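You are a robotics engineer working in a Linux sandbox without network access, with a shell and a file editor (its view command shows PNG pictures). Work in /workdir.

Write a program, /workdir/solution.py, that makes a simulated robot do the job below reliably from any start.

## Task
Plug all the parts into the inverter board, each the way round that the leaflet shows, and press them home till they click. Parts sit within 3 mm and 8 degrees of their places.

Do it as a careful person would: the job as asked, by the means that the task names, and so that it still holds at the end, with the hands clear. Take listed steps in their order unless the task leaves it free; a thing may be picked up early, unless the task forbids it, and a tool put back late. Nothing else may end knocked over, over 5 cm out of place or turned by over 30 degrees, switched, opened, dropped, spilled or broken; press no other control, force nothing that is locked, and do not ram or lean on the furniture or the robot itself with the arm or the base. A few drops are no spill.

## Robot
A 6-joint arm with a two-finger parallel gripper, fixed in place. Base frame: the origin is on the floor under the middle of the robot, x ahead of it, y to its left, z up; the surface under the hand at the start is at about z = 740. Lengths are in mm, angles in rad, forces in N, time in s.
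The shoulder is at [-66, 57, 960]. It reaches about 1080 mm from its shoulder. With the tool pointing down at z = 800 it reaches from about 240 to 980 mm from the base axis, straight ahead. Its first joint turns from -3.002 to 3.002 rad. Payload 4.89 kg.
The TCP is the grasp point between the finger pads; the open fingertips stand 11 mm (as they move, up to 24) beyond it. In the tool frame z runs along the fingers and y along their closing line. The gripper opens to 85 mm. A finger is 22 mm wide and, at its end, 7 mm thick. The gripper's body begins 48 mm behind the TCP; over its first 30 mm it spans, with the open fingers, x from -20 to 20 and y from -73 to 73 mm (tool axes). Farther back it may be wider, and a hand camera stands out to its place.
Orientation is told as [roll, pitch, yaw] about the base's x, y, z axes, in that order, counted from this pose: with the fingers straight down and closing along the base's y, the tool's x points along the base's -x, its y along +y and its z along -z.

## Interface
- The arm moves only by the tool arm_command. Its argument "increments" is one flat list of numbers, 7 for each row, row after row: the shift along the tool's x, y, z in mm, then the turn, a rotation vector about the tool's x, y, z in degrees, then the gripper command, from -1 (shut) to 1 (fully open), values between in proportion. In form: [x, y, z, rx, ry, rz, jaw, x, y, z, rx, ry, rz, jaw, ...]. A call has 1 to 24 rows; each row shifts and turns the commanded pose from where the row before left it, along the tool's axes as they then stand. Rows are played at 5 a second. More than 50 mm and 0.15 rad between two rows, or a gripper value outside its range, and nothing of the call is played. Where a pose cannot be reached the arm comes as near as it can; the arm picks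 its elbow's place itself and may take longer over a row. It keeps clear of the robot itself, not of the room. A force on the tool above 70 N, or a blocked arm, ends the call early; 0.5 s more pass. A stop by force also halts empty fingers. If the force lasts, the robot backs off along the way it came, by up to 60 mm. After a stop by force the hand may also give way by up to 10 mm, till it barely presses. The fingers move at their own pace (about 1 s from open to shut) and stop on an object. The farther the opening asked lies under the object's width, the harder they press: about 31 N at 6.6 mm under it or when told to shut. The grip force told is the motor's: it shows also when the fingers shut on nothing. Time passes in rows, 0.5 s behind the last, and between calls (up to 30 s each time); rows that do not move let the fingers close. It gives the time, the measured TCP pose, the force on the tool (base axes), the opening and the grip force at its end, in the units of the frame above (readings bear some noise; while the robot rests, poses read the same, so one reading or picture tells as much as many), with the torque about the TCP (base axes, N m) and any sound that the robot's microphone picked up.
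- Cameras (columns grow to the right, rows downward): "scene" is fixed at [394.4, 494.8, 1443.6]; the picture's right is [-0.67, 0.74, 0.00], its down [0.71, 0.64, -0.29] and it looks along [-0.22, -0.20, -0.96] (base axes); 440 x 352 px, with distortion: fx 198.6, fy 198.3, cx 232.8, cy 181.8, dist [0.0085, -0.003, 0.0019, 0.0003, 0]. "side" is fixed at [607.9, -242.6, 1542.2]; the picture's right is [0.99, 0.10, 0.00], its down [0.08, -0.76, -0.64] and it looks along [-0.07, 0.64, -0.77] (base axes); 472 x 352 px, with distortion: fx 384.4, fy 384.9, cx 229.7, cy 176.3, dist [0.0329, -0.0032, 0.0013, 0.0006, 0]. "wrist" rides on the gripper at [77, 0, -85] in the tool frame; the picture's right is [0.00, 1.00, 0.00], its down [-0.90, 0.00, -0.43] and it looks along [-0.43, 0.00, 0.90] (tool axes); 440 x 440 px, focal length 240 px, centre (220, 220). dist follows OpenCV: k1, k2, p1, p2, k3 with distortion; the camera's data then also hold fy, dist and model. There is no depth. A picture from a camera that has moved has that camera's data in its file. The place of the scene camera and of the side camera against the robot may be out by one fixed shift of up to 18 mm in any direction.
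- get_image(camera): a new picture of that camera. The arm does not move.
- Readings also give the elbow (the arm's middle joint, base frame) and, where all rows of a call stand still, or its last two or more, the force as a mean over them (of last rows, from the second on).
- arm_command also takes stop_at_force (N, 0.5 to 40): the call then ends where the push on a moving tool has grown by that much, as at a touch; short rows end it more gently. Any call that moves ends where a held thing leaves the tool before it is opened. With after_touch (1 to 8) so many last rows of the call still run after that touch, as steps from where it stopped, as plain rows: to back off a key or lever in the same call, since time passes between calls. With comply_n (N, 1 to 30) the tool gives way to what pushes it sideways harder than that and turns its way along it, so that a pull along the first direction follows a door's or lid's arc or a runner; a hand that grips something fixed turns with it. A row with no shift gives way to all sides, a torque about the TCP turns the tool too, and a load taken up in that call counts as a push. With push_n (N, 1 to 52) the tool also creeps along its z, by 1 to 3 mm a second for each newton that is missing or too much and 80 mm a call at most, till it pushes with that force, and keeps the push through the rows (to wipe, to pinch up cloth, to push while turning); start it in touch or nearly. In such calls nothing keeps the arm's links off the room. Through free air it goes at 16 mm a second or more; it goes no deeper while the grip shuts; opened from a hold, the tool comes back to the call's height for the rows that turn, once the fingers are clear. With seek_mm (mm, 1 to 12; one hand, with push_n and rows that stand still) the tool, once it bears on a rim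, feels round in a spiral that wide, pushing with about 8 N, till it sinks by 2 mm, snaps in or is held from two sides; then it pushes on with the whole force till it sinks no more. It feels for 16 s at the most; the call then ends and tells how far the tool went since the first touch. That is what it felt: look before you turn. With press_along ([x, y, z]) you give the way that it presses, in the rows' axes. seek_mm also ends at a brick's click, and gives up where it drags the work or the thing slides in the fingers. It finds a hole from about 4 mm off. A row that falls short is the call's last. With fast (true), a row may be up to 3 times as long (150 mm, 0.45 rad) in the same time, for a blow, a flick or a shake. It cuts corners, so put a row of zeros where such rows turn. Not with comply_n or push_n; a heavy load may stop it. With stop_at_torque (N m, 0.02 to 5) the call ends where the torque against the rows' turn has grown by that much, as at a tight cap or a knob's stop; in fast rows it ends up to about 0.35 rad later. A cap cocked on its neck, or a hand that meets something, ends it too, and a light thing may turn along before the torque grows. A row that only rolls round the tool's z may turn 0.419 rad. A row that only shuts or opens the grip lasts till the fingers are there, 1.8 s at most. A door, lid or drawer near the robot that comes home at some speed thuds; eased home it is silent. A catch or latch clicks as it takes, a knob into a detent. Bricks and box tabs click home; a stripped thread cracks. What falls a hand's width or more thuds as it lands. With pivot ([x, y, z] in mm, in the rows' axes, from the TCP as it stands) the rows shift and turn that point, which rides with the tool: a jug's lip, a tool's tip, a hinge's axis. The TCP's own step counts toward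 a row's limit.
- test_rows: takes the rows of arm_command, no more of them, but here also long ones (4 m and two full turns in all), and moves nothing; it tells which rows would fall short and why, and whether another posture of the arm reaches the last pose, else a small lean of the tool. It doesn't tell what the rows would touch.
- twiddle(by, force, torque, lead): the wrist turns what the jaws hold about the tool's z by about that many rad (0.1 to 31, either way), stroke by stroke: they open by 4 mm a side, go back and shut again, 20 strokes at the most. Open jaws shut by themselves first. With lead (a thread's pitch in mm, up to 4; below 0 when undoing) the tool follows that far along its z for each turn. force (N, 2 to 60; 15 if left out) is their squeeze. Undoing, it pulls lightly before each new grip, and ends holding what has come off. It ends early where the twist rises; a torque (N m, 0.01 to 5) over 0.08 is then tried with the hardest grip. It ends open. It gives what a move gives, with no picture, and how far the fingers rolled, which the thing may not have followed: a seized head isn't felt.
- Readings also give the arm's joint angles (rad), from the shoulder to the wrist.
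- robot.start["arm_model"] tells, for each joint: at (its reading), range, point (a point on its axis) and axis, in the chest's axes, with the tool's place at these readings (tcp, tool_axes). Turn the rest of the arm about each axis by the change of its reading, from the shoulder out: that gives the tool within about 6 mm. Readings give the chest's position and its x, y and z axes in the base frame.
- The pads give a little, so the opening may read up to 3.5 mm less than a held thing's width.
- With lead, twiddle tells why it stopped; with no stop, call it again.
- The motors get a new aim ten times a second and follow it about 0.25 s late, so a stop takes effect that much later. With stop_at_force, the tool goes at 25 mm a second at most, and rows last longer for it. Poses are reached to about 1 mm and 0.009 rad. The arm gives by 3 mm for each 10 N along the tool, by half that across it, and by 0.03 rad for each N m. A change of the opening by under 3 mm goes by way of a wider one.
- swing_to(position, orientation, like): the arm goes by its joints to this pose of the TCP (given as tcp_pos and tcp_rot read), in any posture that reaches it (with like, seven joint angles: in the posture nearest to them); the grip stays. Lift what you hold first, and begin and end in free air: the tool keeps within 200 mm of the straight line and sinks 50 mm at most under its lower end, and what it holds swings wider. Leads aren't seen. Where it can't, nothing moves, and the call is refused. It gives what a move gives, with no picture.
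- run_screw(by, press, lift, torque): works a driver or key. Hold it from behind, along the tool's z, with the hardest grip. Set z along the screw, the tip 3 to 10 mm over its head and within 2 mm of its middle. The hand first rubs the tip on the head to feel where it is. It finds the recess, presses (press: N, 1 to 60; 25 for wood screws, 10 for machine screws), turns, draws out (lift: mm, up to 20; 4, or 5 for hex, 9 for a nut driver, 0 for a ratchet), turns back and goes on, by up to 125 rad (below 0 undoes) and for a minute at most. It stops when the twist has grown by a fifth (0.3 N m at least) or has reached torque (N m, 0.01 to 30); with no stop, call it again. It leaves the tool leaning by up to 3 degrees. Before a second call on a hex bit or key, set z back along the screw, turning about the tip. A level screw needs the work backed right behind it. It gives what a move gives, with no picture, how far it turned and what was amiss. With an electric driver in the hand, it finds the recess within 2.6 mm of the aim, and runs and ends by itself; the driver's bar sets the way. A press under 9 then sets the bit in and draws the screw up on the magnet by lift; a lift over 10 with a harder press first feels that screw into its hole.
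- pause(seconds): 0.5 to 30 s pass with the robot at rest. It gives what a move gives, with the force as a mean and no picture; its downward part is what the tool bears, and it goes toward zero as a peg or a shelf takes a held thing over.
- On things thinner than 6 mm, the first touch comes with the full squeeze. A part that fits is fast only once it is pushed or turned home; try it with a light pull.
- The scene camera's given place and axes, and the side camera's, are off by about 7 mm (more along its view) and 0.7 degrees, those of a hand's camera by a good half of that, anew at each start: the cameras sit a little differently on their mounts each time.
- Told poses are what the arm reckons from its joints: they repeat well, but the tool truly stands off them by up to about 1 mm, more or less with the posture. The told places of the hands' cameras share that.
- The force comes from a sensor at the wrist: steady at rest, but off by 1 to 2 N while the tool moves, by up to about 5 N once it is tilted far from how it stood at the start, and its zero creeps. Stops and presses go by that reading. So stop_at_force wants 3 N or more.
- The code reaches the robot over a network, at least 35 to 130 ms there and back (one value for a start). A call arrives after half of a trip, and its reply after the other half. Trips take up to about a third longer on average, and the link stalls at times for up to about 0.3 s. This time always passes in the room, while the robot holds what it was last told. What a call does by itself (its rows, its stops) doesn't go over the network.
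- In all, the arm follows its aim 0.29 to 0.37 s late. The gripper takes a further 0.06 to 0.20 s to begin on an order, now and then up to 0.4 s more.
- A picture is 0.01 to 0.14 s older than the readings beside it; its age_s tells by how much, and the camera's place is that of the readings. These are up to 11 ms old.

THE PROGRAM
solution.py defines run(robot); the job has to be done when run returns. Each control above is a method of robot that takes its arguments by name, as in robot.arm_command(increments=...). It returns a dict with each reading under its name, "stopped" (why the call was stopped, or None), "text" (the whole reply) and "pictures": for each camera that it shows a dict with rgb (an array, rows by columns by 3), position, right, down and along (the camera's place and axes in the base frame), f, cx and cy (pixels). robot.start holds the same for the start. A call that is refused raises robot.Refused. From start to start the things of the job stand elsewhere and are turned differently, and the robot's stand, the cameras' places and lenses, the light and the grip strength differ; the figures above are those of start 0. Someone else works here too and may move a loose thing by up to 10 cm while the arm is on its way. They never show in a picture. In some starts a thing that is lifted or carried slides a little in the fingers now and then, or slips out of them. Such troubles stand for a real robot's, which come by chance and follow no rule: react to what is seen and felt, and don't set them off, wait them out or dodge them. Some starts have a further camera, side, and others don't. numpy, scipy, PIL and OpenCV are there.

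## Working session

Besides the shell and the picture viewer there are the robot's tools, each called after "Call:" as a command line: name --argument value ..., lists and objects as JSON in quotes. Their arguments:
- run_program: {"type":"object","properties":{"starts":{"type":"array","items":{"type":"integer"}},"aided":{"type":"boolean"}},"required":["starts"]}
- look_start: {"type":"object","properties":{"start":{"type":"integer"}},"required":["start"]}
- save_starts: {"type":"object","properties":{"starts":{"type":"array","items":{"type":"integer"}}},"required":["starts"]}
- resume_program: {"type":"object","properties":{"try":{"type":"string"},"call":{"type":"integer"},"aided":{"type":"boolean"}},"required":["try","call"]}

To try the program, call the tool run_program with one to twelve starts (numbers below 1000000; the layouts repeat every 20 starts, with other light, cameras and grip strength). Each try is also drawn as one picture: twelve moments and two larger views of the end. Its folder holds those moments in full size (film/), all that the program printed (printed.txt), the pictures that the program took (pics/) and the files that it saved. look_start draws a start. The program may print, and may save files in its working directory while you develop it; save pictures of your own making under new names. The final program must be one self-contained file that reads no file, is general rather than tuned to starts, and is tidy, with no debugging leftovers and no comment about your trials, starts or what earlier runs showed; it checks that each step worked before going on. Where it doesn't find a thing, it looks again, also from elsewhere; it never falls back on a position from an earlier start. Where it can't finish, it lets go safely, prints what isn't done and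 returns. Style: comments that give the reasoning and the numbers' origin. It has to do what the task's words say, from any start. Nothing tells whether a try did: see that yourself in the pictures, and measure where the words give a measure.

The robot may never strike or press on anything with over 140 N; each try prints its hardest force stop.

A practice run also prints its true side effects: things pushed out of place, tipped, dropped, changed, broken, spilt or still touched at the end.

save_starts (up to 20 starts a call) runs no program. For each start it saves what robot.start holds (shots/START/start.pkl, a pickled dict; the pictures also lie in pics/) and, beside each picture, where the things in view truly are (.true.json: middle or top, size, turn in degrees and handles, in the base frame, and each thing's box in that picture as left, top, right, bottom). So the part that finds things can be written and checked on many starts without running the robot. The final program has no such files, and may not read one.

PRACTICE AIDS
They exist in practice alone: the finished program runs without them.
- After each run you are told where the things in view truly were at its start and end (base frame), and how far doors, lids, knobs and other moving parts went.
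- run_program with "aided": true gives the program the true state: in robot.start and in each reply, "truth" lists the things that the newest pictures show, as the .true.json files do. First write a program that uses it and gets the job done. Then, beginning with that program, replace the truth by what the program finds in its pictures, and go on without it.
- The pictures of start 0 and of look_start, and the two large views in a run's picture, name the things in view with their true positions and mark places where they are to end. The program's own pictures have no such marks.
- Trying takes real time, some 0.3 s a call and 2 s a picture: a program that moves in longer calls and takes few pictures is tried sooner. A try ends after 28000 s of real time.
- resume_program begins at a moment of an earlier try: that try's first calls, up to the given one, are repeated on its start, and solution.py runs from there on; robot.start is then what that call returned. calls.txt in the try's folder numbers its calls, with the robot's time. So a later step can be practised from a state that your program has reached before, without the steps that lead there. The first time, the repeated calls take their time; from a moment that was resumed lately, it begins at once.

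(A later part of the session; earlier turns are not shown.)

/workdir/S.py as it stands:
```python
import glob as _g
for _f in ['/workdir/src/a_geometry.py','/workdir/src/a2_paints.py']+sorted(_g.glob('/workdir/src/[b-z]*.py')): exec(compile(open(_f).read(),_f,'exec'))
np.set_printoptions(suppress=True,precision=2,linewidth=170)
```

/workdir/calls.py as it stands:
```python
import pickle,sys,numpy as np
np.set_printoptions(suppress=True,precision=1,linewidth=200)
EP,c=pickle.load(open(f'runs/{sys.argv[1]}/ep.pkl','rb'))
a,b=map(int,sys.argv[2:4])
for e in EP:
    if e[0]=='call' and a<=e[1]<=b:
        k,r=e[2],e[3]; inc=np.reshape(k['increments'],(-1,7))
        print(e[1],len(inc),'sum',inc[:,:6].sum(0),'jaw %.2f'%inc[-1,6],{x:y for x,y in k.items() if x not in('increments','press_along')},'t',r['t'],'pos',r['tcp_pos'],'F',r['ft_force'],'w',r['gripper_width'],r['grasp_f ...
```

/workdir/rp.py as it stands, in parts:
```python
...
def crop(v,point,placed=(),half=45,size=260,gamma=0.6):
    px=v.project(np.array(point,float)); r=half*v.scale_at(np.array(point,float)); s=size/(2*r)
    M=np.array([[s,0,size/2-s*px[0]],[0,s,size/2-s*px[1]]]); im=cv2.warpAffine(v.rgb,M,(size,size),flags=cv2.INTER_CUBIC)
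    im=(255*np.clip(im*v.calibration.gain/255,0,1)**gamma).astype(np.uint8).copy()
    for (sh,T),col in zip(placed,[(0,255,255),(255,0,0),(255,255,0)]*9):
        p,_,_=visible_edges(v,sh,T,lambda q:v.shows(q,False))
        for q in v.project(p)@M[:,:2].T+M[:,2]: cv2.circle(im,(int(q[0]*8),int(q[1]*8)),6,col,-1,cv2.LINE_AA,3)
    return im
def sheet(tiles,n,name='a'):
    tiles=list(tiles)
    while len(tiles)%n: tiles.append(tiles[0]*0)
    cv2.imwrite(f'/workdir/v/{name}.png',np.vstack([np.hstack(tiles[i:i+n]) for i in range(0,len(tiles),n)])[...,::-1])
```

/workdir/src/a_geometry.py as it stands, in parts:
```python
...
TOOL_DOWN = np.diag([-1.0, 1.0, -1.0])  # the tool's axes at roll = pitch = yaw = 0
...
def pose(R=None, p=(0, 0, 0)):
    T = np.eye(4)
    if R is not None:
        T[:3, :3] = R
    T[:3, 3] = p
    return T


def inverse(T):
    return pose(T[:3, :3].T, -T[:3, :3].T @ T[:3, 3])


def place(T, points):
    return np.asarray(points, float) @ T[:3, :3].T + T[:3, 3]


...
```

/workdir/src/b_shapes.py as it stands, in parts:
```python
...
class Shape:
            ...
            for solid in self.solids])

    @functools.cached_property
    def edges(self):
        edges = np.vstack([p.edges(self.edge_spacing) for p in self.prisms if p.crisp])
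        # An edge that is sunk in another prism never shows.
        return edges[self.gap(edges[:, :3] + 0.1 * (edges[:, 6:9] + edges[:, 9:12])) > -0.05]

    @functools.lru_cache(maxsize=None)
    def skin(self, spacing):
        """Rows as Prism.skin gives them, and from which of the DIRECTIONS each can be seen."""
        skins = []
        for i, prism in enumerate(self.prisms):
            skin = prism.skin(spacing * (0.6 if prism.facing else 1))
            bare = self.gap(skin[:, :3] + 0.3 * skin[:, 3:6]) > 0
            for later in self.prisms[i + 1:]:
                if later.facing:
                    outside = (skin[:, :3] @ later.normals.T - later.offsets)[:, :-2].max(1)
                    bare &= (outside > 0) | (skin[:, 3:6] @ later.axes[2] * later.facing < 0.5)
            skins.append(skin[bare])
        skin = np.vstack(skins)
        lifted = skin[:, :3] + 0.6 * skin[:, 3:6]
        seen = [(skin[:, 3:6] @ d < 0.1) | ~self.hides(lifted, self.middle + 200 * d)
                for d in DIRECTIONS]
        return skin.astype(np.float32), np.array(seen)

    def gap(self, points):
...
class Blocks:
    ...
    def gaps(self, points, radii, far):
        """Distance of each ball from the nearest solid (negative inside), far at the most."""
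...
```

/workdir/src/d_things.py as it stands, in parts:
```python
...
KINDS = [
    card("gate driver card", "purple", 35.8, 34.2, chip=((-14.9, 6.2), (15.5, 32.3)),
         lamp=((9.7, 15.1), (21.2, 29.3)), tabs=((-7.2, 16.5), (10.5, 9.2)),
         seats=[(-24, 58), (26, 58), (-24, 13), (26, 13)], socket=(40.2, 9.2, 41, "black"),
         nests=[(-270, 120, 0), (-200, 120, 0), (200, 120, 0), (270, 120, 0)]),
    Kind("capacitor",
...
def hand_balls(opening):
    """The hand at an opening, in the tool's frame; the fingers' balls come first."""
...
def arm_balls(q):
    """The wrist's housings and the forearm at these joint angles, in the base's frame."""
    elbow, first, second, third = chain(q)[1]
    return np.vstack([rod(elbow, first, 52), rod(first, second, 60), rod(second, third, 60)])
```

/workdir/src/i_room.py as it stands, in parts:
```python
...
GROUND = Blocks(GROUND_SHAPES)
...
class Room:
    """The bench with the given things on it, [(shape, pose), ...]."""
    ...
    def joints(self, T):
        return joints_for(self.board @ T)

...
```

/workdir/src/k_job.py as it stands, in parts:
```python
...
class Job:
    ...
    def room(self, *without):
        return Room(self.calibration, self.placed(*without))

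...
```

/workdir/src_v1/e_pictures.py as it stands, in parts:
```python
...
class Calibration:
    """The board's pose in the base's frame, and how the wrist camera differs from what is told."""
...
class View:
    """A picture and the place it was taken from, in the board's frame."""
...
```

```bash
cd /workdir; grep -n -v "^  fit\|^    held" runs/013_start3/log.txt | sed -n '60,300p' | cut -c1-200
```

```text
81:  width 10.8 11.0 [0.30 -1.40 0.50]
83:      #128 truth-expected [-0.45 -0.93 0.27] tilt 1/0 | -result [-0.40 -0.75 0.03] tilt 1/1
85:      #130 truth-expected [-0.31 -0.79 0.46] tilt 1/1 | -result [-0.23 -0.67 0.32] tilt 1/1
86:  lined up shift [0.00 0.04 -0.05] off [0.11 0.79 0.61 0.13 -0.47 -0.20] aim-tool [0.02 -0.75 -0.43]
87:  before push [-0.50 -0.62 11.2 -0.20 0.05 -0.08]
88:  pushed 19.0 True [0.10 -0.93 -2.68 -0.09 0.16 -0.11] [1.20 0.30 -2.50]
89:capacitor 275
93:      #143 truth-inspected [-0.31 -0.34 0.05] tilt 90/89
94:  plan seat [-94.0 -36.0 38.0] 5.8 30.0 [6.0 6.0] lean [44.0 45.0]
95:  last look [-0.39 0.11 -0.13 -0.13 0.13 0.83] [0.82 0.87 0.42]
96:  at part False [-0.89 0.33 -0.15]
97:  width 29.2 30.0 [0.30 1.70 0.80]
99:      #153 truth-expected [-0.26 -0.72 -0.90] tilt 1/1 | -result [-0.09 -0.71 0.00] tilt 1/1
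101:      #155 truth-expected [0.43 -1.35 0.15] tilt 2/1 | -result [0.53 -1.36 0.29] tilt 2/1
102:  lined up shift [-0.12 0.15 0.12] off [-0.63 0.39 -0.32 -0.08 0.21 -1.93] aim-tool [0.68 -0.58 0.04]
103:  before push [-0.81 0.54 9.4 -0.03 0.17 0.08]
104:  no stop [-6.3 -2.21 18.0]
105:  pushed 19.0 False [-0.66 0.34 -4.9 0.51 0.55 -0.12] [-2.40 -0.10 2.00]
107:      #159 truth-expected [0.48 -0.79 11.8] tilt 0/1 | -result [0.71 -1.79 1.19] tilt 0/4
108:  not in [-1.20 1.87 4.8 3.4 1.68 -5.7]
110:      #161 truth-expected [0.50 -2.03 1.10] tilt 0/4 | -result [0.53 -2.15 1.19] tilt 0/4
112:      #163 truth-expected [1.33 -2.57 0.72] tilt 4/1 | -result [1.37 -2.60 0.63] tilt 4/1
113:  lined up shift [-0.08 0.18 0.30] off [0.55 0.65 -0.86 0.07 0.04 0.20] aim-tool [-0.45 -0.78 0.61]
114:  before push [-0.39 0.35 9.5 0.00 0.06 0.25]
115:  pushed 19.0 False [-0.16 -0.06 -4.2 0.49 -0.07 -0.13] [-0.30 -0.70 2.40]
117:      #166 truth-expected [0.98 -3.3 10.5] tilt 1/1 | -result [-0.60 0.63 -0.35] tilt 1/5
118:  not in [2.31 -5.7 6.2 -3.8 -2.50 4.2]
120:      #168 truth-expected [-0.60 0.52 -1.05] tilt 1/5 | -result [-0.73 0.39 -0.90] tilt 1/5
121:capacitor: the capacitor has slid, and the fingers no longer fit beside it; looking again.
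123:      #171 truth-expected [-0.55 1.13 -0.47] tilt 2/5 | -result [-0.59 1.28 -0.54] tilt 2/5
124:  laid [0.70 0.55 1.13]
125:capacitor 354
129:      #185 truth-inspected [-0.07 -0.76 0.32] tilt 0/0
130:  plan seat [-94.0 -36.0 38.0] 4.3 30.0 [6.0 6.0] lean [15.0 15.0]
131:  last look [0.32 -0.18 0.12 0.07 -0.25 0.02] [0.73 0.90 0.41]
132:  at part False [0.08 0.00 0.14]
133:  width 29.6 30.0 [0.90 -0.40 0.40]
135:      #195 truth-expected [0.35 0.13 -0.56] tilt 1/0 | -result [0.00 -0.22 0.43] tilt 1/2
137:      #197 truth-expected [-0.07 -0.51 0.74] tilt 1/1 | -result [-0.12 -0.63 0.78] tilt 1/1
138:  lined up shift [0.04 -0.04 0.13] off [-0.03 1.09 -0.83 0.72 -0.17 -0.84] aim-tool [0.06 -0.59 0.67]
139:  before push [-0.89 0.01 9.7 0.03 0.02 -0.33]
140:  no stop [0.22 -1.20 16.7]
141:  pushed 19.0 True [0.49 -0.36 -3.7 0.48 -0.54 -0.32] [2.20 1.30 0.20]
142:capacitor 404
146:      #211 truth-inspected [-0.26 -0.57 -0.12] tilt 0/0
147:  plan seat [-94.0 58.0 38.0] 4.3 30.0 [6.0 6.0] lean [15.0 15.0]
148:  last look [-0.20 0.36 -0.10 0.72 -0.19 -0.06] [0.82 0.91 0.49]
149:  at part False [0.09 0.25 0.72]
150:  width 30.0 30.0 [0.10 0.50 -0.20]
152:      #221 truth-expected [0.47 -0.43 0.06] tilt 1/1 | -result [0.48 -0.54 -0.64] tilt 1/1
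154:      #223 truth-expected [0.54 -0.33 -0.93] tilt 0/1 | -result [0.52 -0.23 -1.23] tilt 0/1
155:  lined up shift [0.27 -0.34 0.04] off [-0.06 0.93 0.27 0.54 -0.25 -0.08] aim-tool [-0.12 -0.36 -0.02]
156:  before push [-0.06 -0.44 9.6 0.22 0.25 0.00]
157:  no stop [-0.97 -2.80 15.9]
158:  pushed 19.0 True [0.81 0.46 -4.7 0.22 0.25 0.00] [0.40 0.00 0.40]
159:capacitor 455
163:      #237 truth-inspected [0.01 -0.53 0.53] tilt 0/0
164:  plan seat [-94.0 11.0 38.0] 4.3 30.0 [6.0 6.0] lean [15.0 15.0]
165:  last look [0.29 -0.02 0.05 0.19 -0.11 -0.03] [0.72 0.86 0.44]
166:  at part False [-0.18 -0.31 0.42]
167:  width 29.6 30.0 [1.40 -0.80 -0.20]
169:      #247 truth-expected [-0.63 -0.96 0.29] tilt 0/0 | -result [-0.41 -0.90 1.32] tilt 0/1
171:      #249 truth-expected [-0.31 -1.34 1.45] tilt 2/1 | -result [-0.24 -1.38 1.45] tilt 2/1
172:  lined up shift [0.38 0.22 -0.13] off [-0.48 0.44 -0.25 0.26 0.31 -0.57] aim-tool [-0.08 -0.41 0.36]
173:  before push [-0.47 -0.50 8.8 0.22 0.28 0.01]
174:  no stop [0.23 -2.20 16.0]
175:  pushed 19.0 True [0.13 0.55 -4.9 0.27 0.38 -0.36] [0.70 -0.50 3.00]
176:current sensor 512
180:      #262 truth-inspected [-0.16 -0.74 -0.12] tilt 90/89
181:  plan seat [95.0 8.0 39.0] 7.7 29.8 [6.0 6.0] lean [59.0 30.0]
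182:  last look [-0.23 -0.09 -0.13 0.11 -0.16 0.21] [0.76 0.90 0.71]
183:  at part True [-0.03 0.54 7.4]
184:current sensor: the fingers met something on the way down; looking again.
185:current sensor 539
191:      #281 truth-inspected [-0.18 -0.91 -0.17] tilt 90/89
192:  plan seat [95.0 8.0 39.0] 7.7 29.8 [6.0 6.0] lean [59.0 30.0]
193:  last look [-0.11 -0.49 -0.16 0.27 -0.19 0.47] [0.79 0.91 0.72]
194:  at part True [0.15 0.21 6.7]
195:current sensor: the fingers met something on the way down; looking again.
196:current sensor 573
200:      #295 truth-inspected [-0.40 -0.54 -0.19] tilt 90/89
201:  plan seat [95.0 8.0 39.0] 7.6 29.8 [6.0 6.0] lean [59.0 30.0]
202:  last look [-0.04 0.13 -0.32 0.16 -0.24 0.46] [0.79 0.90 0.71]
203:  at part True [-0.14 0.08 5.9]
204:current sensor: the fingers met something on the way down; looking again.
205:current sensor 603
210:      #312 truth-inspected [-0.15 -0.78 -0.22] tilt 90/89
211:  plan seat [95.0 8.0 39.0] 7.8 29.8 [6.0 6.0] lean [59.0 30.0]
212:  last look [-0.04 0.07 -0.33 0.09 -0.34 -0.05] [0.78 0.90 0.71]
213:  at part True [0.40 0.29 6.6]
214:current sensor: the fingers met something on the way down; looking again.
215:current sensor 638
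220:      #329 truth-inspected [-0.16 -0.62 -0.28] tilt 90/89
221:  plan seat [95.0 8.0 39.0] 7.6 29.8 [6.0 6.0] lean [59.0 30.0]
222:  last look [-0.14 0.10 -0.15 0.08 -0.18 0.11] [0.77 0.91 0.72]
223:  at part True [-1.06 -0.00 4.2]
224:current sensor: the fingers met something on the way down; looking again.
225:current sensor 671
229:      #342 truth-inspected [-0.25 -0.65 -0.27] tilt 90/89
230:  plan seat [95.0 8.0 39.0] 7.7 29.8 [6.0 6.0] lean [59.0 30.0]
231:  last look [-0.15 -0.04 -0.28 0.23 -0.22 0.44] [0.76 0.91 0.72]
232:  at part True [-0.50 0.49 5.6]
233:current sensor: the fingers met something on the way down; looking again.
234:current sensor 700
238:      #356 truth-inspected [-0.25 -0.43 -0.01] tilt 90/88
239:  plan seat [95.0 8.0 39.0] 7.6 29.8 [6.0 6.0] lean [58.0 30.0]
240:  last look [-0.32 0.14 0.04 0.01 -0.13 0.14] [0.81 0.91 0.71]
241:  at part True [0.28 0.46 3.00]
242:  width 30.0 29.8 [0.40 1.20 -0.00]
244:      #367 truth-expected [0.14 0.64 -0.79] tilt 2/0 | -result [0.25 0.59 -0.20] tilt 2/2
246:      #369 truth-expected [-0.38 -0.31 -0.58] tilt 0/1 | -result [-0.42 -0.08 -0.38] tilt 0/1
247:  lined up shift [-0.15 -0.66 -0.10] off [-0.63 1.41 0.36 0.73 -0.28 -0.04] aim-tool [0.98 -0.92 -0.38]
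248:  before push [-0.20 -0.43 9.9 -0.41 0.15 -0.03]
249:  pushed 19.0 True [0.30 -0.16 0.67 -0.47 -0.14 0.15] [1.51 -2.10 1.50]
250:ring choke 750
254:      #381 truth-inspected [0.25 0.22 -0.65] tilt 93/94
255:  plan floor [190 -57.7 9.8] 14.0 37.0 [6.0 6.0] lean [4.0 0.00]
256:  last look [0.09 0.16 -0.75 0.14 0.21 0.20] [0.73 0.90 0.73]
257:  at part False [0.10 -0.49 -0.36]
258:  width 38.0 37.0 [1.10 -1.40 -0.90]
260:      #390 truth-expected [0.26 0.31 0.40] tilt 90/90 | -result [0.30 0.41 0.67] tilt 90/90
261:  laid [0.12 -0.44 -0.51]
262:ring choke 792
266:      #402 truth-inspected [-0.10 -1.40 -0.53] tilt 93/94
267:  plan seat [95.0 55.0 39.0] 6.7 37.0 [6.0 6.0] lean [49.0 45.0]
268:  last look [0.12 0.36 0.27 -0.53 -0.24 -0.05] [0.64 0.80 0.56]
269:  at part False [0.42 0.33 0.69]
270:  width 38.0 37.0 [-0.69 -2.60 0.80]
272:      #411 truth-expected [0.22 1.09 0.28] tilt 0/0 | -result [0.12 -0.21 1.12] tilt 0/1
274:      #413 truth-expected [0.18 -0.18 1.35] tilt 0/1 | -result [0.14 -0.08 1.64] tilt 0/1
275:  lined up shift [-0.18 -0.06 -0.58] off [-0.32 1.69 -0.11 0.04 0.11 0.14] aim-tool [0.55 -1.67 0.34]
276:  before push [0.50 -0.14 9.9 0.01 0.18 0.11]
277:  no stop [0.82 -2.10 12.8]
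278:  pushed 19.0 True [1.05 -0.40 -5.2 -0.11 -0.39 0.27] [2.20 -0.30 0.60]
279:control card 839
283:      #426 truth-inspected [-0.23 0.46 0.28] tilt 3/2
284:  plan seat [4.0 -28.0 41.0] 4.1 11.0 [6.0 6.0] lean [15.0 15.0]
285:  last look [0.46 0.63 -0.28 0.20 0.13 -0.29] [0.90 0.84 0.29]
286:  at part False [-0.65 -0.13 -0.18]
287:  width 10.4 11.0 [0.50 -1.00 -0.40]
289:      #435 truth-expected [-0.75 -0.19 0.71] tilt 0/0 | -result [-0.38 -0.36 0.43] tilt 0/0
291:      #437 truth-expected [-0.08 -0.89 0.50] tilt 0/1 | -result [0.06 -1.02 0.01] tilt 0/1
292:  lined up shift [0.07 -0.00 -0.12] off [-0.22 1.05 0.79 -0.19 -0.25 0.13] aim-tool [0.13 -1.01 -0.21]
293:  before push [0.13 0.01 11.1 0.02 0.00 -0.14]
294:  no stop [0.03 -4.8 14.8]
295:  pushed 19.0 True [0.96 0.25 -4.5 -0.25 0.00 0.34] [2.00 -2.80 -0.20]
296:relay 883
300:      #450 truth-inspected [-0.59 -1.06 0.25] tilt 34/33
301:  plan seat [100 -36.0 41.0] 4.4 28.8 [6.0 6.0] lean [18.0 15.0]
302:  last look [0.33 -0.01 -0.24 0.28 -0.54 -0.08] [0.83 1.00 0.59]
303:  at part False [0.18 -0.24 0.01]
304:  width 29.2 28.8 [1.60 -2.40 -0.60]
306:      #459 truth-expected [-0.39 -0.24 0.44] tilt 1/0 | -result [-0.44 -1.44 0.88] tilt 1/1
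308:      #461 truth-expected [0.33 -1.11 0.84] tilt 1/1 | -result [0.29 -1.12 0.96] tilt 1/1
309:  lined up shift [-0.07 0.48 -0.17] off [0.69 0.22 -0.92 0.16 -0.47 0.07] aim-tool [-0.35 -0.56 0.96]
310:  before push [0.50 -0.77 10.9 -0.12 0.02 0.10]
311:  pushed 19.0 True [0.76 -0.47 -0.17 -0.12 -0.09 0.13] [1.10 -1.90 -0.40]
312:fuse 924
316:      #473 truth-inspected [0.04 -0.10 -0.25] tilt 87/87
317:  plan seat [-45.0 -68.0 44.0] 8.4 28.8 [6.0 6.0] lean [27.0 60.0]
318:  last look [-0.09 -0.30 -0.33 0.32 0.87 -0.05] [0.79 0.64 0.46]
319:  at part False [0.31 -0.35 0.44]
320:  width 28.8 28.8 [1.60 -1.60 -0.20]
322:      #483 truth-expected [0.32 -1.39 -1.33] tilt 2/0 | -result [0.40 -0.69 -0.70] tilt 2/2
324:      #485 truth-expected [0.71 -0.08 -0.63] tilt 0/1 | -result [0.73 -0.05 -0.37] tilt 0/1
325:  lined up shift [-0.29 0.19 0.47] off [-0.55 -0.85 -1.85 0.01 0.13 -0.10] aim-tool [0.83 0.56 1.03]
326:  before push [-0.07 -0.44 14.3 -0.07 0.17 -0.08]
327:  pushed 19.0 True [-0.13 -0.98 -3.1 0.79 -0.13 0.06] [-1.99 -2.60 0.90]
328:fuse 969
332:      #498 truth-inspected [-0.44 -1.06 -1.11] tilt 83/84
333:  plan seat [0.00 -68.0 44.0] 8.9 28.8 [6.0 4.0] lean [27.0 60.0]
334:  last look [-0.05 -0.36 -0.24 -1.21 -0.43 -0.19] [0.79 0.90 0.75]
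335:  at part False [-0.12 0.23 0.60]
336:  width 28.8 28.8 [-0.30 -2.20 -0.20]
338:      #508 truth-expected [0.10 -1.03 -0.35] tilt 0/0 | -result [0.20 -0.59 -0.32] tilt 0/1
340:      #510 truth-expected [0.21 -0.74 -0.44] tilt 0/1 | -result [0.24 -0.50 -0.53] tilt 0/1
341:  lined up shift [-0.18 0.41 0.38] off [-0.15 -0.43 -0.65 1.07 -0.23 -0.29] aim-tool [0.48 -0.14 0.32]
342:  before push [0.06 0.89 14.9 0.09 0.12 0.07]
343:  pushed 19.0 True [0.39 -0.09 -1.32 0.14 0.04 0.04] [-0.60 -2.10 -2.20]
344:green terminal block 1020
348:      #523 truth-inspected [-0.34 -0.68 0.07] tilt 0/1
349:  plan seat [55.0 -72.0 41.0] 4.8 16.7 [6.0 6.0] lean [15.0 15.0]
350:  last look [0.18 0.04 -0.06 0.49 -0.50 0.09] [0.73 0.97 0.82]
351:  at part False [0.34 0.01 -0.51]
352:  width 17.2 16.7 [0.60 -2.10 -0.30]
354:      #533 truth-expected [0.18 -0.24 0.24] tilt 2/1 | -result [0.63 -0.10 0.34] tilt 2/2
356:      #535 truth-expected [0.01 -0.08 -0.35] tilt 1/1 | -result [0.32 -0.02 -0.14] tilt 1/1
357:  lined up shift [0.10 0.23 -0.09] off [-0.52 1.26 -0.49 -0.01 -0.01 -0.16] aim-tool [0.11 -1.53 0.37]
358:  before push [-0.10 -0.11 11.3 -0.02 -0.03 -0.08]
359:  pushed 19.0 True [-0.33 0.22 -1.01 0.03 0.14 0.02] [1.10 -1.40 -1.60]
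360:orange terminal block 1070
364:      #547 truth-inspected [-0.42 -0.52 -1.31] tilt 90/92
365:  plan floor [-105 168 10.1] 21.0 16.7 [6.0 6.0] lean [2.00 0.00]
366:  last look [-0.16 0.38 -0.33 -0.04 -0.30 -0.52] [0.62 0.92 0.76]
367:  at part False [-0.82 -0.67 0.16]
368:  width 17.2 16.7 [0.40 -1.60 -1.10]
370:      #557 truth-expected [-1.23 -1.21 0.08] tilt 88/90 | -result [-0.04 -0.60 -0.22] tilt 88/88
371:  laid [-0.01 -0.30 0.77]
372:orange terminal block 1122
376:      #570 truth-inspected [-0.54 -0.83 -0.21] tilt 90/90
377:  plan nest [-340 -15.0 9.6] 14.0 16.7 [6.0 6.0] lean [45.0 45.0]
378:  last look [0.38 -0.04 0.60 -0.65 0.58 0.61] [0.93 0.91 0.75]
379:  at part False [-0.24 0.03 0.66]
380:  width 17.2 16.7 [0.81 -3.2 0.30]
382:      #579 truth-expected [1.06 -0.40 -0.29] tilt 0/0 | -result [1.59 -0.34 3.6] tilt 0/4
384:      #581 truth-expected [1.50 -0.92 3.4] tilt 5/1 | -result [1.68 -0.88 3.9] tilt 5/1
385:  lined up shift [-0.22 -0.30 0.04] off [0.26 -0.05 -0.73 0.16 0.28 0.32] aim-tool [-0.20 0.39 0.16]
386:  before push [-0.34 -0.34 11.3 0.13 0.36 0.41]
387:  pushed 5.0 False [-0.38 -0.11 6.7 0.13 0.41 0.30] [-0.60 -0.00 -0.30]
388:  seek stopped in row 1: it sank and bears again, or is held from two sides;  False [-2.67 -0.38 -2.57 0.13 0.53 0.53] [0.40 -0.10 -0.20]
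390:      #586 truth-expected [0.95 -0.07 4.1] tilt 1/1 | -result [0.54 -0.15 4.0] tilt 1/1
391:  not in [-1.68 0.20 -3.3 -0.03 0.83 0.73]
393:      #588 truth-expected [0.68 -0.14 4.2] tilt 1/1 | -result [0.68 -0.09 4.2] tilt 1/1
395:      #590 truth-expected [0.56 -0.60 5.1] tilt 1/1 | -result [0.63 -0.63 5.3] tilt 1/1
396:  lined up shift [-0.28 -0.24 -0.16] off [0.40 0.65 -0.92 0.19 0.05 0.21] aim-tool [-0.37 -0.37 0.94]
397:  before push [-0.31 0.01 11.6 0.15 0.11 0.31]
398:  pushed 5.0 False [-1.21 0.24 3.6 0.14 0.39 0.19] [-0.60 -0.20 -1.10]
399:  seek None False [-2.00 -0.93 -3.4 0.65 1.43 0.54] [-3.6 13.9 6.3]
401:      #595 truth-expected [0.95 -0.27 5.0] tilt 2/2 | -result [0.84 -0.32 4.8] tilt 2/2
402:  not in [-0.93 -0.62 -3.9 0.62 1.01 0.33]
403:orange terminal block 1204
407:      #605 truth-inspected [-0.14 -0.29 -0.55] tilt 0/0
408:  plan seat [-112 -73.0 41.0] 4.3 20.2 [6.0 6.0] lean [0.00 0.00]
409:  last look [-0.20 -0.32 -0.07 0.44 -0.02 0.11] [0.96 0.85 0.70]
410:  at part False [-0.06 -0.16 -0.61]
411:  width 20.4 20.2 [0.20 -1.40 -1.20]
413:      #614 truth-expected [-0.39 -0.61 -0.50] tilt 1/0 | -result [-0.38 -0.80 0.09] tilt 1/2
415:      #616 truth-expected [-0.48 -0.57 0.68] tilt 2/1 | -result [-0.45 -0.72 0.93] tilt 2/1
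416:  lined up shift [0.41 -0.80 0.28] off [-1.06 1.58 -0.71 -1.05 -0.02 0.02] aim-tool [0.62 -0.86 0.17]
417:  before push [-0.31 -0.52 11.9 0.03 0.08 0.12]
418:  pushed 19.0 True [0.17 1.04 -0.57 0.14 0.08 0.12] [0.40 0.10 -0.70]
419:  final gate driver card [1837 0.79 0.44] [147 -357]
420:  final gate driver card [2351 0.81 0.43] [188 -461]
421:  final gate driver card [2535 0.85 0.43] [203 -509]
422:  final gate driver card [2294 0.87 0.54] [183 -513]
423:  final current sensor [3032 0.86 0.58] [644 370]
424:  final ring choke [3872 0.86 0.69] [310 310]
425:  final control card [4629 0.84 0.46] [370 -534]
426:  final fuse [1827 0.71 0.56] [146 146]
427:  final fuse [1882 0.72 0.57] [151 151]
428:  final green terminal block [3502 0.86 0.12] [429 209]
```

```bash
cd /workdir; sed -n 176,183p runs/013_start3/log.txt | cut -c1-200; python3 calls.py 013_start3 263 272 100; python3 calls.py 013_start3 357 366 100; ls runs/013_start3/film; ls runs/013_start3/pics | sed -n 1,8p
```

```text
current sensor 512
  fit 1 [18.2 153 5.5] [0.01 1.00 0.03] dbt,lead,str [1.12 0.00 2.56]
  fit 2 [17.6 152 6.9] [0.00 1.00 0.02] dbt,lead,str [0.25 43.6 2.43]
  fit 3 [17.6 152 7.1] [0.01 1.00 0.02] dbt,lead,str [0.19 106 2.38]
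      #262 truth-inspected [-0.16 -0.74 -0.12] tilt 90/89
  plan seat [95.0 8.0 39.0] 7.7 29.8 [6.0 6.0] lean [59.0 30.0]
  last look [-0.23 -0.09 -0.13 0.11 -0.16 0.21] [0.76 0.90 0.71]
  at part True [-0.03 0.54 7.4]
263 1 sum [-0.  0.  0.  0. -0.  0.] jaw -0.02 {} t 523.6 pos [768.8, -258.7, 850.3] F [0.7, -1.0, -0.5] w 42.0 0.0  None
264 24 sum [ 21.6   4.8 -18.4 -23.1 -18.8 169.5] jaw -0.02 {} t 529.2 pos [731.6, -283.8, 867.6] F [2.5, -0.1, 0.3] w 41.6 0.0  None
265 9 sum [-63.1  -6.6  36.3  -3.9   3.6  23.6] jaw -0.02 {} t 531.8 pos [726.0, -287.2, 793.6] F [2.0, 0.4, 0.9] w 41.6 0.0  None
267 3 sum [ 0.9 -0.1  0.5  0.2 -0.2 -0.1] jaw -0.02 {} t 533.6 pos [725.7, -286.2, 793.8] F [2.0, 0.0, 0.3] w 41.6 0.0  None
268 6 sum [-21.3   0.4  12.2  -0.   -0.1   0.1] jaw -0.02 {'stop_at_force': 5.0} t 535.4 pos [727.1, -286.5, 776.8] F [1.8, 0.3, 0.6] w 42.0 0.1 stopped in row 6: the force on the tool changed by as much as was asked; the commanded pose now lies None
269 7 sum [ 86.    1.  -51.8   0.    0.   -0. ] jaw -0.02 {} t 537.5 pos [726.9, -287.1, 877.2] F [1.7, 0.1, 0.6] w 42.0 0.0  None
270 1 sum [ 0.  0.  0.  0.  0. -0.] jaw 1.00 {} t 539.1 pos [726.8, -287.3, 877.1] F [1.7, -0.1, 0.5] w 85.2 0.1  None
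271 10 sum [  9.    8.5  59.9  -0.4 -55.7  10.9] jaw 1.00 {} t 541.9 pos [722.7, -243.4, 830.7] F [0.1, -0.9, -0.5] w 85.2 0.0  None
357 1 sum [ 0.  0.  0. -0. -0. -0.] jaw -0.02 {} t 713.2 pos [771.9, -247.0, 862.5] F [0.0, -0.9, -1.0] w 42.0 0.1  None
358 24 sum [ 32.8  -5.1 -20.3 -20.7  -5.9 170. ] jaw -0.02 {} t 718.9 pos [730.0, -283.4, 867.5] F [1.1, 0.0, -0.1] w 42.0 0.0  None
359 8 sum [-62.8  -5.5  36.5  -1.1   2.3  15.6] jaw -0.02 {} t 721.3 pos [725.8, -286.3, 794.5] F [1.2, -0.2, 0.4] w 42.0 0.0  None
361 3 sum [ 0.6  0.1  0.1  0.1 -0.2 -0. ] jaw -0.02 {} t 722.8 pos [725.8, -286.3, 794.5] F [1.0, -0.3, 0.3] w 42.0 0.0  None
362 6 sum [-21.3   0.3  13.    0.   -0.1   0. ] jaw -0.02 {'stop_at_force': 5.0} t 724.8 pos [726.9, -286.6, 772.7] F [1.3, 0.0, 0.5] w 42.0 0.1 stopped in row 6: the force on the tool changed by as much as was asked; the commanded pose now lies None
363 1 sum [ 0.  0.  0.  0. -0.  0.] jaw -0.49 {} t 726.9 pos [726.8, -286.6, 772.8] F [1.2, -0.4, 0.0] w 30.0 19.5  None
364 5 sum [14.1  0.2 -8.7  0.  -0.  -0. ] jaw -0.49 {} t 728.6 pos [726.9, -286.3, 789.1] F [1.1, -0.3, -0.1] w 30.0 19.5  None
365 24 sum [-27.2 -63.8 -30.8 -16.7 -42.1 120. ] jaw -0.49 {} t 734.3 pos [597.6, -344.3, 884.3] F [-0.4, -1.5, -0.9] w 30.0 19.7  None
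366 3 sum [ 8.   0.  13.9  0.   0.  -0. ] jaw -0.49 {} t 735.7 pos [597.8, -344.3, 867.9] F [-0.1, -1.9, -0.7] w 30.0 19.7  None
00_0s.png
01_43s.png
02_100s.png
03_141s.png
04_202s.png
05_286s.png
06_439s.png
07_602s.png
08_787s.png
09_922s.png
10_1080s.png
11_1253s.png
000_scene.json
000_scene.png
000_side.json
000_side.png
000_wrist.json
000_wrist.png
002_wrist.json
002_wrist.png
```

```bash
cd /workdir; export OMP_NUM_THREADS=1; cat > ep.py <<'EOF'
from rp import *
def load(run):
    EP,c=pickle.load(open(f'/workdir/runs/{run}/ep.pkl','rb')); cal=Calibration(); vars(cal).update(c); return EP,cal
def pic(run,n):
    f=glob.glob(f'/workdir/runs/{run}/pics/{n:03d}_wrist.png')[0]
    d=json.load(open(f[:-4]+'.json')); d['rgb']=np.array(Image.open(f).convert('RGB')); d['n']=n; return d
def things(pl): return [(KINDS[i].shape,T) for i,T in pl]
def tool_at(EP,cal,n):
    r=[e for e in EP if e[0]=='call' and e[1]==n][0][3]
    return inverse(cal.board)@pose(Rotation.from_euler('xyz',r['tcp_rot']).as_matrix()@TOOL_DOWN,r['tcp_pos']),r
np.set_printoptions(suppress=True,precision=2,linewidth=200)
EOF
cat > t.py <<'EOF'
from ep import *
run='013_start3'; EP,cal=load(run)
T,r=tool_at(EP,cal,268); print(T); print(r['text'])
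f=[e for e in EP if e[0]=='fit' and e[1]<=262][-1]; room=Room(cal,things(f[3][1]))
hb=hand_balls(42); P=place(T,hb[:,:3]); 
for nm,B in (('things',room.things),('ground',GROUND)):
    g=B.gaps(P,hb[:,3],40)
    for i in np.argsort(g)[:4]: print(nm,g[i],hb[i],P[i])
q=room.joints(T); A=arm_balls(q); P=place(room.base,A[:,:3])
for nm,B in (('things',room.things),('ground',GROUND)):
    g=B.gaps(P,A[:,3],80)
    for i in np.argsort(g)[:2]: print(nm,g[i],i,P[i])
print([(KINDS[i].name,Tt[:3,3].round()) for i,Tt in f[3][1]])
v=View(pic(run,266),42,cal); im=v.rgb
cv2.imwrite('v/a.png',np.hstack([cv2.resize(im,(660,660)),cv2.resize(cv2.imread('runs/013_start3/film/07_602s.png')[...,::-1],(880,660))])[...,::-1])
EOF
python3 t.py
```

```text
[[ -0.5   -0.22  -0.84  35.95]
 [ -0.12   0.98  -0.18 156.54]
 [  0.86   0.01  -0.52  30.9 ]
 [  0.     0.     0.     1.  ]]
t: 535.4
tcp_pos: [727.1, -286.5, 776.8]
tcp_rot: [0.019, 1.028, -1.335]
ft_force: [1.8, 0.3, 0.6]
torque: [-0.08, 0.15, 0.17]
gripper_width: 42.0
grasp_force: 0.1
joint angles: [-0.759, 1.312, 0.0, 0.478, 0.852, 1.066, 0.328]
elbow: [363.0, -278.0, 1067.9]
joints allow a turn about the tool's z of: [2.618, -3.316]
chest position: [-0.1, 0.1, 960.0]
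chest axes: [[1.0, 0.0, 0.0], [0.0, 1.0, 0.0], [0.0, 0.0, 1.0]]
stopped in row 6: the force on the tool changed by as much as was asked; the commanded pose now lies on the row's line, as far along as the tool got
things 5.550742060183389 [ -9.   -23.    17.76   2.  ] [ 30.63 131.95  13.8 ]
things 5.564953112661826 [ -9.   -23.    20.43   2.  ] [ 28.4  131.46  12.43]
things 5.566124503823708 [-11.   -21.    22.43   0.  ] [ 27.29 133.29   9.71]
things 5.6447956866564795 [ -5.5  -21.    22.43   0.  ] [ 24.54 132.62  14.42]
ground 9.629509478481438 [-11.   -28.5   22.43   0.  ] [ 28.94 125.97   9.63]
ground 9.705327234496302 [-11.   -21.    22.43   0.  ] [ 27.29 133.29   9.71]
ground 10.12990666817953 [-11.    21.    22.43   0.  ] [ 18.07 174.26  10.13]
ground 10.205724424194386 [-11.    28.5   22.43   0.  ] [ 16.42 181.58  10.21]
things 66.5280030996563 13 [238.56 200.84 155.6 ]
things 80.0 0 [  33.17 -212.2   322.3 ]
ground 80.0 0 [  33.17 -212.2   322.3 ]
ground 80.0 1 [  70.67 -172.46  310.01]
[('gate driver card', array([-24.,  58.,  41.])), ('gate driver card', array([-24.,  13.,  41.])), ('gate driver card', array([26., 13., 41.])), ('gate driver card', array([26., 58., 41.])), ('current sensor', array([  7., 150.,   7.])), ('ring choke', array([337., -88.,   9.])), ('control card', array([209., -14.,   9.])), ('fuse', array([-411.,   62.,   -0.])), ('green terminal block', array([434., 135.,   1.])), ('orange terminal block', array([-170., -135.,    3.])), ('capacitor', array([-94., -36.,  38.])), ('capacitor', array([-94.,  58.,  38.])), ('relay', array([167., 178.,   9.])), ('capacitor', array([-94.,  11.,  38.]))]Traceback (most recent call last):
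  File "/workdir/t.py", line 14, in <module>
    v=View(pic(run,266),42,cal); im=v.rgb
           ~~~^^^^^^^^^
  File "/workdir/ep.py", line 5, in pic
    f=glob.glob(f'/workdir/runs/{run}/pics/{n:03d}_wrist.png')[0]
      ~~~~~~~~~~~~~~~~~~~~~~~~~~~~~~~~~~~~~~~~~~~~~~~~~~~~~~~~^^^
IndexError: list index out of range
```

View /workdir/v/a.png

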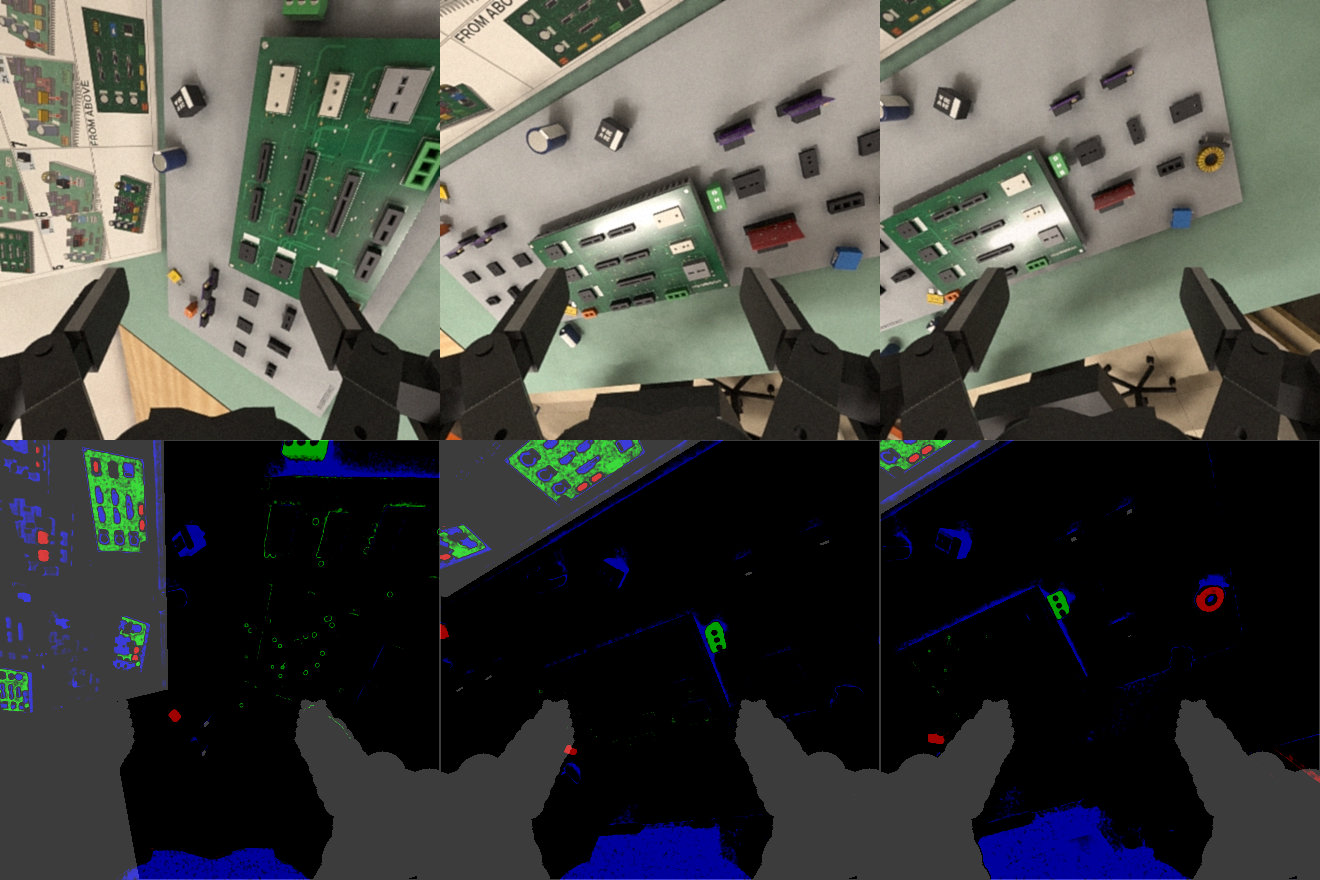

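```bash
cd /workdir; ls runs/013_start3/pics | grep png | tr '\n' ' ' | cut -c1-900; echo; sed -n 1,12p runs/013_start3/calls.txt | cut -c1-150; grep -n "^26[0-9]" runs/013_start3/calls.txt | cut -c1-120
```

```text
000_scene.png 000_side.png 000_wrist.png 002_wrist.png 005_wrist.png 007_wrist.png 011_wrist.png 013_wrist.png 016_wrist.png 018_wrist.png 021_wrist.png 026_wrist.png 028_wrist.png 030_wrist.png 033_wrist.png 036_wrist.png 040_wrist.png 044_wrist.png 049_wrist.png 057_wrist.png 059_wrist.png 069_wrist.png 071_wrist.png 074_wrist.png 078_wrist.png 081_wrist.png 083_wrist.png 085_wrist.png 088_wrist.png 091_wrist.png 095_wrist.png 102_wrist.png 104_wrist.png 114_wrist.png 116_wrist.png 118_wrist.png 122_wrist.png 129_wrist.png 131_wrist.png 141_wrist.png 143_wrist.png 146_wrist.png 149_wrist.png 156_wrist.png 158_wrist.png 167_wrist.png 169_wrist.png 173_wrist.png 176_wrist.png 184_wrist.png 186_wrist.png 191_wrist.png 193_wrist.png 195_wrist.png 198_wrist.png 200_wrist.png 204_wrist.png 215_wrist.png 217_wrist.png 219_wrist.png 223_wrist.png 230_wrist.png 233_wrist.png 242_wrist.png 246_w

1 3.3 s arm_command
2 3.4 s get_image
3 9.3 s arm_command
4 9.4 s get_image
5 13.1 s arm_command
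6 13.1 s get_image
7 18.7 s arm_command
8 19.9 s arm_command
9 20.0 s get_image
10 23.2 s arm_command
11 23.3 s get_image
12 26.1 s arm_command
260:260 517.8 s get_image
261:261 521.0 s arm_command
262:262 521.0 s get_image
263:263 523.6 s arm_command
264:264 529.2 s arm_command
265:265 531.8 s arm_command
266:266 532.1 s get_image
267:267 533.6 s arm_command
268:268 535.4 s arm_command
269:269 537.5 s arm_command
```

```bash
cd /workdir; export OMP_NUM_THREADS=1; python3 - <<'EOF'
s=open('ep.py').read()
a=s.index('def pic'); b=s.index('def things')
s=s[:a]+'''@functools.lru_cache(maxsize=None)
def picfiles(run):
    ns=[int(l.split()[0]) for l in open(f'/workdir/runs/{run}/calls.txt') if 'get_image' in l]
    fs=sorted(glob.glob(f'/workdir/runs/{run}/pics/*.png'),key=lambda f:int(f.split('/')[-1].split('_')[0]))
    fs=[f for f in fs if not f.split('/')[-1].startswith('000_')]
    assert len(fs)==len(ns),(len(fs),len(ns))
    return dict(zip(ns,fs))
def pic(run,n):
    f=picfiles(run)[n]
    d=json.load(open(f[:-4]+'.json')); d['rgb']=np.array(Image.open(f).convert('RGB')); d['n']=n; return d
'''+s[b:]
open('ep.py','w').write(s)
EOF
python3 t.py >/dev/null
```

```text
(no output)
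```

View /workdir/v/a.png

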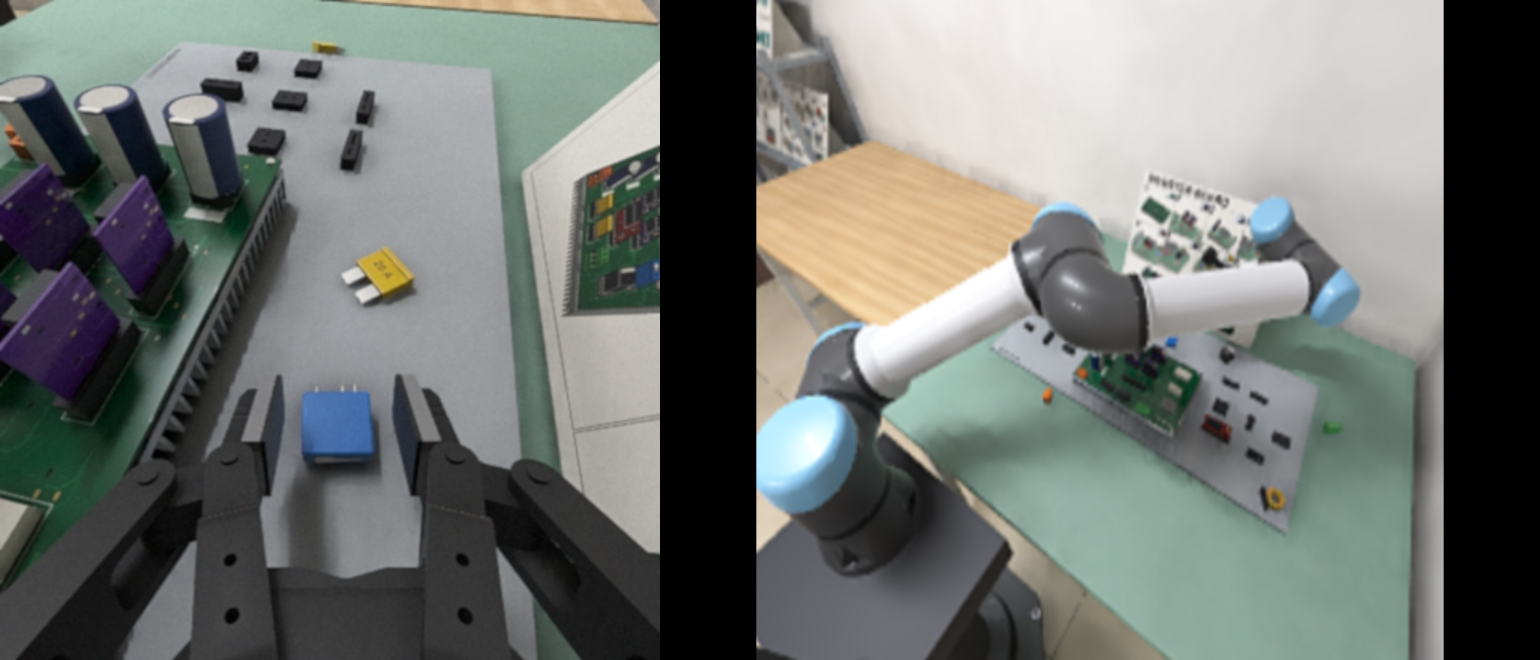

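```bash
cd /workdir; grep -H -B2 "at part True\|touched early" runs/013*/log.txt runs/012*/printed.txt | grep -v "last look\|held\|truth\|^--" | cut -c1-170; grep -n "  fit [3-9]" runs/013_start3/log.txt | sed -n 9,24p | cut -c1-100; for n in 287 301 318 335 348; do python3 calls.py 013_start3 $((n-2)) $((n+1)) 20 | grep stop_at; done
```

```text
runs/013_start10/log.txt-  plan seat [95.0 8.0 39.0] 8.4 29.8 [6.0 6.0] lean [45.0 45.0]
runs/013_start10/log.txt:  at part True [-0.24 0.11 3.3]
runs/013_start3/log.txt-  plan seat [95.0 8.0 39.0] 7.7 29.8 [6.0 6.0] lean [59.0 30.0]
runs/013_start3/log.txt:  at part True [-0.03 0.54 7.4]
runs/013_start3/log.txt-  plan seat [95.0 8.0 39.0] 7.7 29.8 [6.0 6.0] lean [59.0 30.0]
runs/013_start3/log.txt:  at part True [0.15 0.21 6.7]
runs/013_start3/log.txt-  plan seat [95.0 8.0 39.0] 7.6 29.8 [6.0 6.0] lean [59.0 30.0]
runs/013_start3/log.txt:  at part True [-0.14 0.08 5.9]
runs/013_start3/log.txt-  plan seat [95.0 8.0 39.0] 7.8 29.8 [6.0 6.0] lean [59.0 30.0]
runs/013_start3/log.txt:  at part True [0.40 0.29 6.6]
runs/013_start3/log.txt-  plan seat [95.0 8.0 39.0] 7.6 29.8 [6.0 6.0] lean [59.0 30.0]
runs/013_start3/log.txt:  at part True [-1.06 -0.00 4.2]
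runs/013_start3/log.txt-  plan seat [95.0 8.0 39.0] 7.7 29.8 [6.0 6.0] lean [59.0 30.0]
runs/013_start3/log.txt:  at part True [-0.50 0.49 5.6]
runs/013_start3/log.txt-  plan seat [95.0 8.0 39.0] 7.6 29.8 [6.0 6.0] lean [58.0 30.0]
runs/013_start3/log.txt:  at part True [0.28 0.46 3.00]
runs/012_start1/printed.txt-  width 10.4 11.0 [-1.13 -1.13 0.50]
runs/012_start1/printed.txt:  touched early 24.085289943286412
runs/012_start1/printed.txt-  lined up shift [-0.19 0.24 0.28] off [-5.6 -0.14 24.5 -0.22 16.9 -0.33] aim-tool [-0.14 0.06 0.05]
runs/012_start1/printed.txt:  touched early 24.01100588539891
runs/012_start1/printed.txt-  lined up shift [-0.27 0.27 0.23] off [-4.6 0.39 24.6 -0.07 14.3 -0.43] aim-tool [-0.15 0.33 0.29]
runs/012_start1/printed.txt:  touched early 23.86088451313821
162:  fit 3 [-350 187 22.9] [0.01 0.00 1.00] dbt,lead,str [0.20 1621 2.22]
179:  fit 3 [17.6 152 7.1] [0.01 1.00 0.02] dbt,lead,str [0.19 106 2.38]
188:  fit 3 [17.7 152 7.1] [0.01 1.00 0.02] dbt,lead,str [0.20 62.2 2.43]
189:  fit 4 [17.6 152 7.2] [0.01 1.00 0.02] dbt,lead,str [0.18 68.9 2.46]
190:  fit 5 [17.6 152 7.1] [0.01 1.00 0.01] dbt,lead,str [0.16 118 2.45]
199:  fit 3 [17.8 152 7.2] [0.01 1.00 0.02] dbt,lead,str [0.20 112 2.43]
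208:  fit 3 [17.5 152 7.2] [0.02 1.00 0.02] dbt,lead,str [0.21 62.5 2.44]
209:  fit 4 [17.6 152 7.2] [0.01 1.00 0.01] dbt,lead,str [0.19 114 2.38]
218:  fit 3 [17.6 152 7.3] [0.02 1.00 0.03] dbt,lead,str [0.21 40.2 2.46]
219:  fit 4 [17.6 152 7.3] [0.01 1.00 0.02] dbt,lead,str [0.19 102 2.44]
228:  fit 3 [17.7 152 7.2] [0.02 1.00 0.02] dbt,lead,str [0.20 93.8 2.42]
237:  fit 3 [17.7 152 7.0] [0.01 1.00 0.03] dbt,lead,str [0.21 90.9 2.44]
253:  fit 3 [352 -78.2 9.2] [0.00 1.00 -0.07] dbt,lead,str [0.18 1407 2.36]
265:  fit 3 [190 -74.9 9.3] [0.01 -1.00 -0.07] dbt,lead,str [0.18 968 2.42]
282:  fit 3 [210 -20.7 25.4] [0.00 0.04 1.00] dbt,lead,str [0.15 2337 2.32]
299:  fit 3 [159 184 14.5] [-0.02 0.55 0.84] dbt,lead,str [0.21 968 2.12]
286 7 sum [-21.9   0.   12.5   0.   -0.   -0. ] jaw -0.02 {'stop_at_force': 5.0} t 569.5 pos [726.6, -286.8, 776.1] F [1.9, -0.1, 0.8] w 41.6 0.1 stopped in row 7: th None
301 7 sum [-21.7   0.5  12.6   0.1  -0.    0.1] jaw -0.02 {'stop_at_force': 5.0} t 599.6 pos [726.7, -286.7, 775.3] F [1.5, -0.4, 0.2] w 41.6 0.0 stopped in row 7: th None
318 7 sum [-21.8   0.3  12.6   0.   -0.1  -0. ] jaw -0.02 {'stop_at_force': 5.0} t 633.9 pos [727.0, -287.1, 775.9] F [1.2, -0.5, 0.5] w 41.6 0.1 stopped in row 7: th None
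334 6 sum [-21.2   0.3  12.8   0.   -0.1  -0. ] jaw -0.02 {'stop_at_force': 5.0} t 666.9 pos [726.6, -285.5, 773.8] F [1.5, -0.3, 0.2] w 41.6 0.0 stopped in row 6: th None
348 7 sum [-21.9   0.2  13.1   0.    0.   -0.1] jaw -0.02 {'stop_at_force': 5.0} t 696.0 pos [726.9, -286.2, 775.0] F [1.2, -0.6, 0.3] w 42.0 0.1 stopped in row 7: th None
```

```bash
cd /workdir; export OMP_NUM_THREADS=1; cat > t.py <<'EOF'
from ep import *
tiles=[]
for run,n in [('013_start11',42),('013_start11',50),('013_start11',106),('013_start3',579),('013_start4',251),('013_start13',42),('013_start13',397),('013_start11',550)]:
    EP,cal=load(run); e=[e for e in EP if e[0]=='held' and e[1]==n][0]; k=KINDS[e[2]]
    v=View(pic(run,n),e[3][0][1],cal); m=place(e[5],k.shape.middle)
    tiles+=[crop(v,m,[],38,340),crop(v,m,[(k.shape,e[5]),(k.shape,e[6])],38,340)]
sheet(tiles,4)
EOF
python3 t.py
```

```text
(no output)
```

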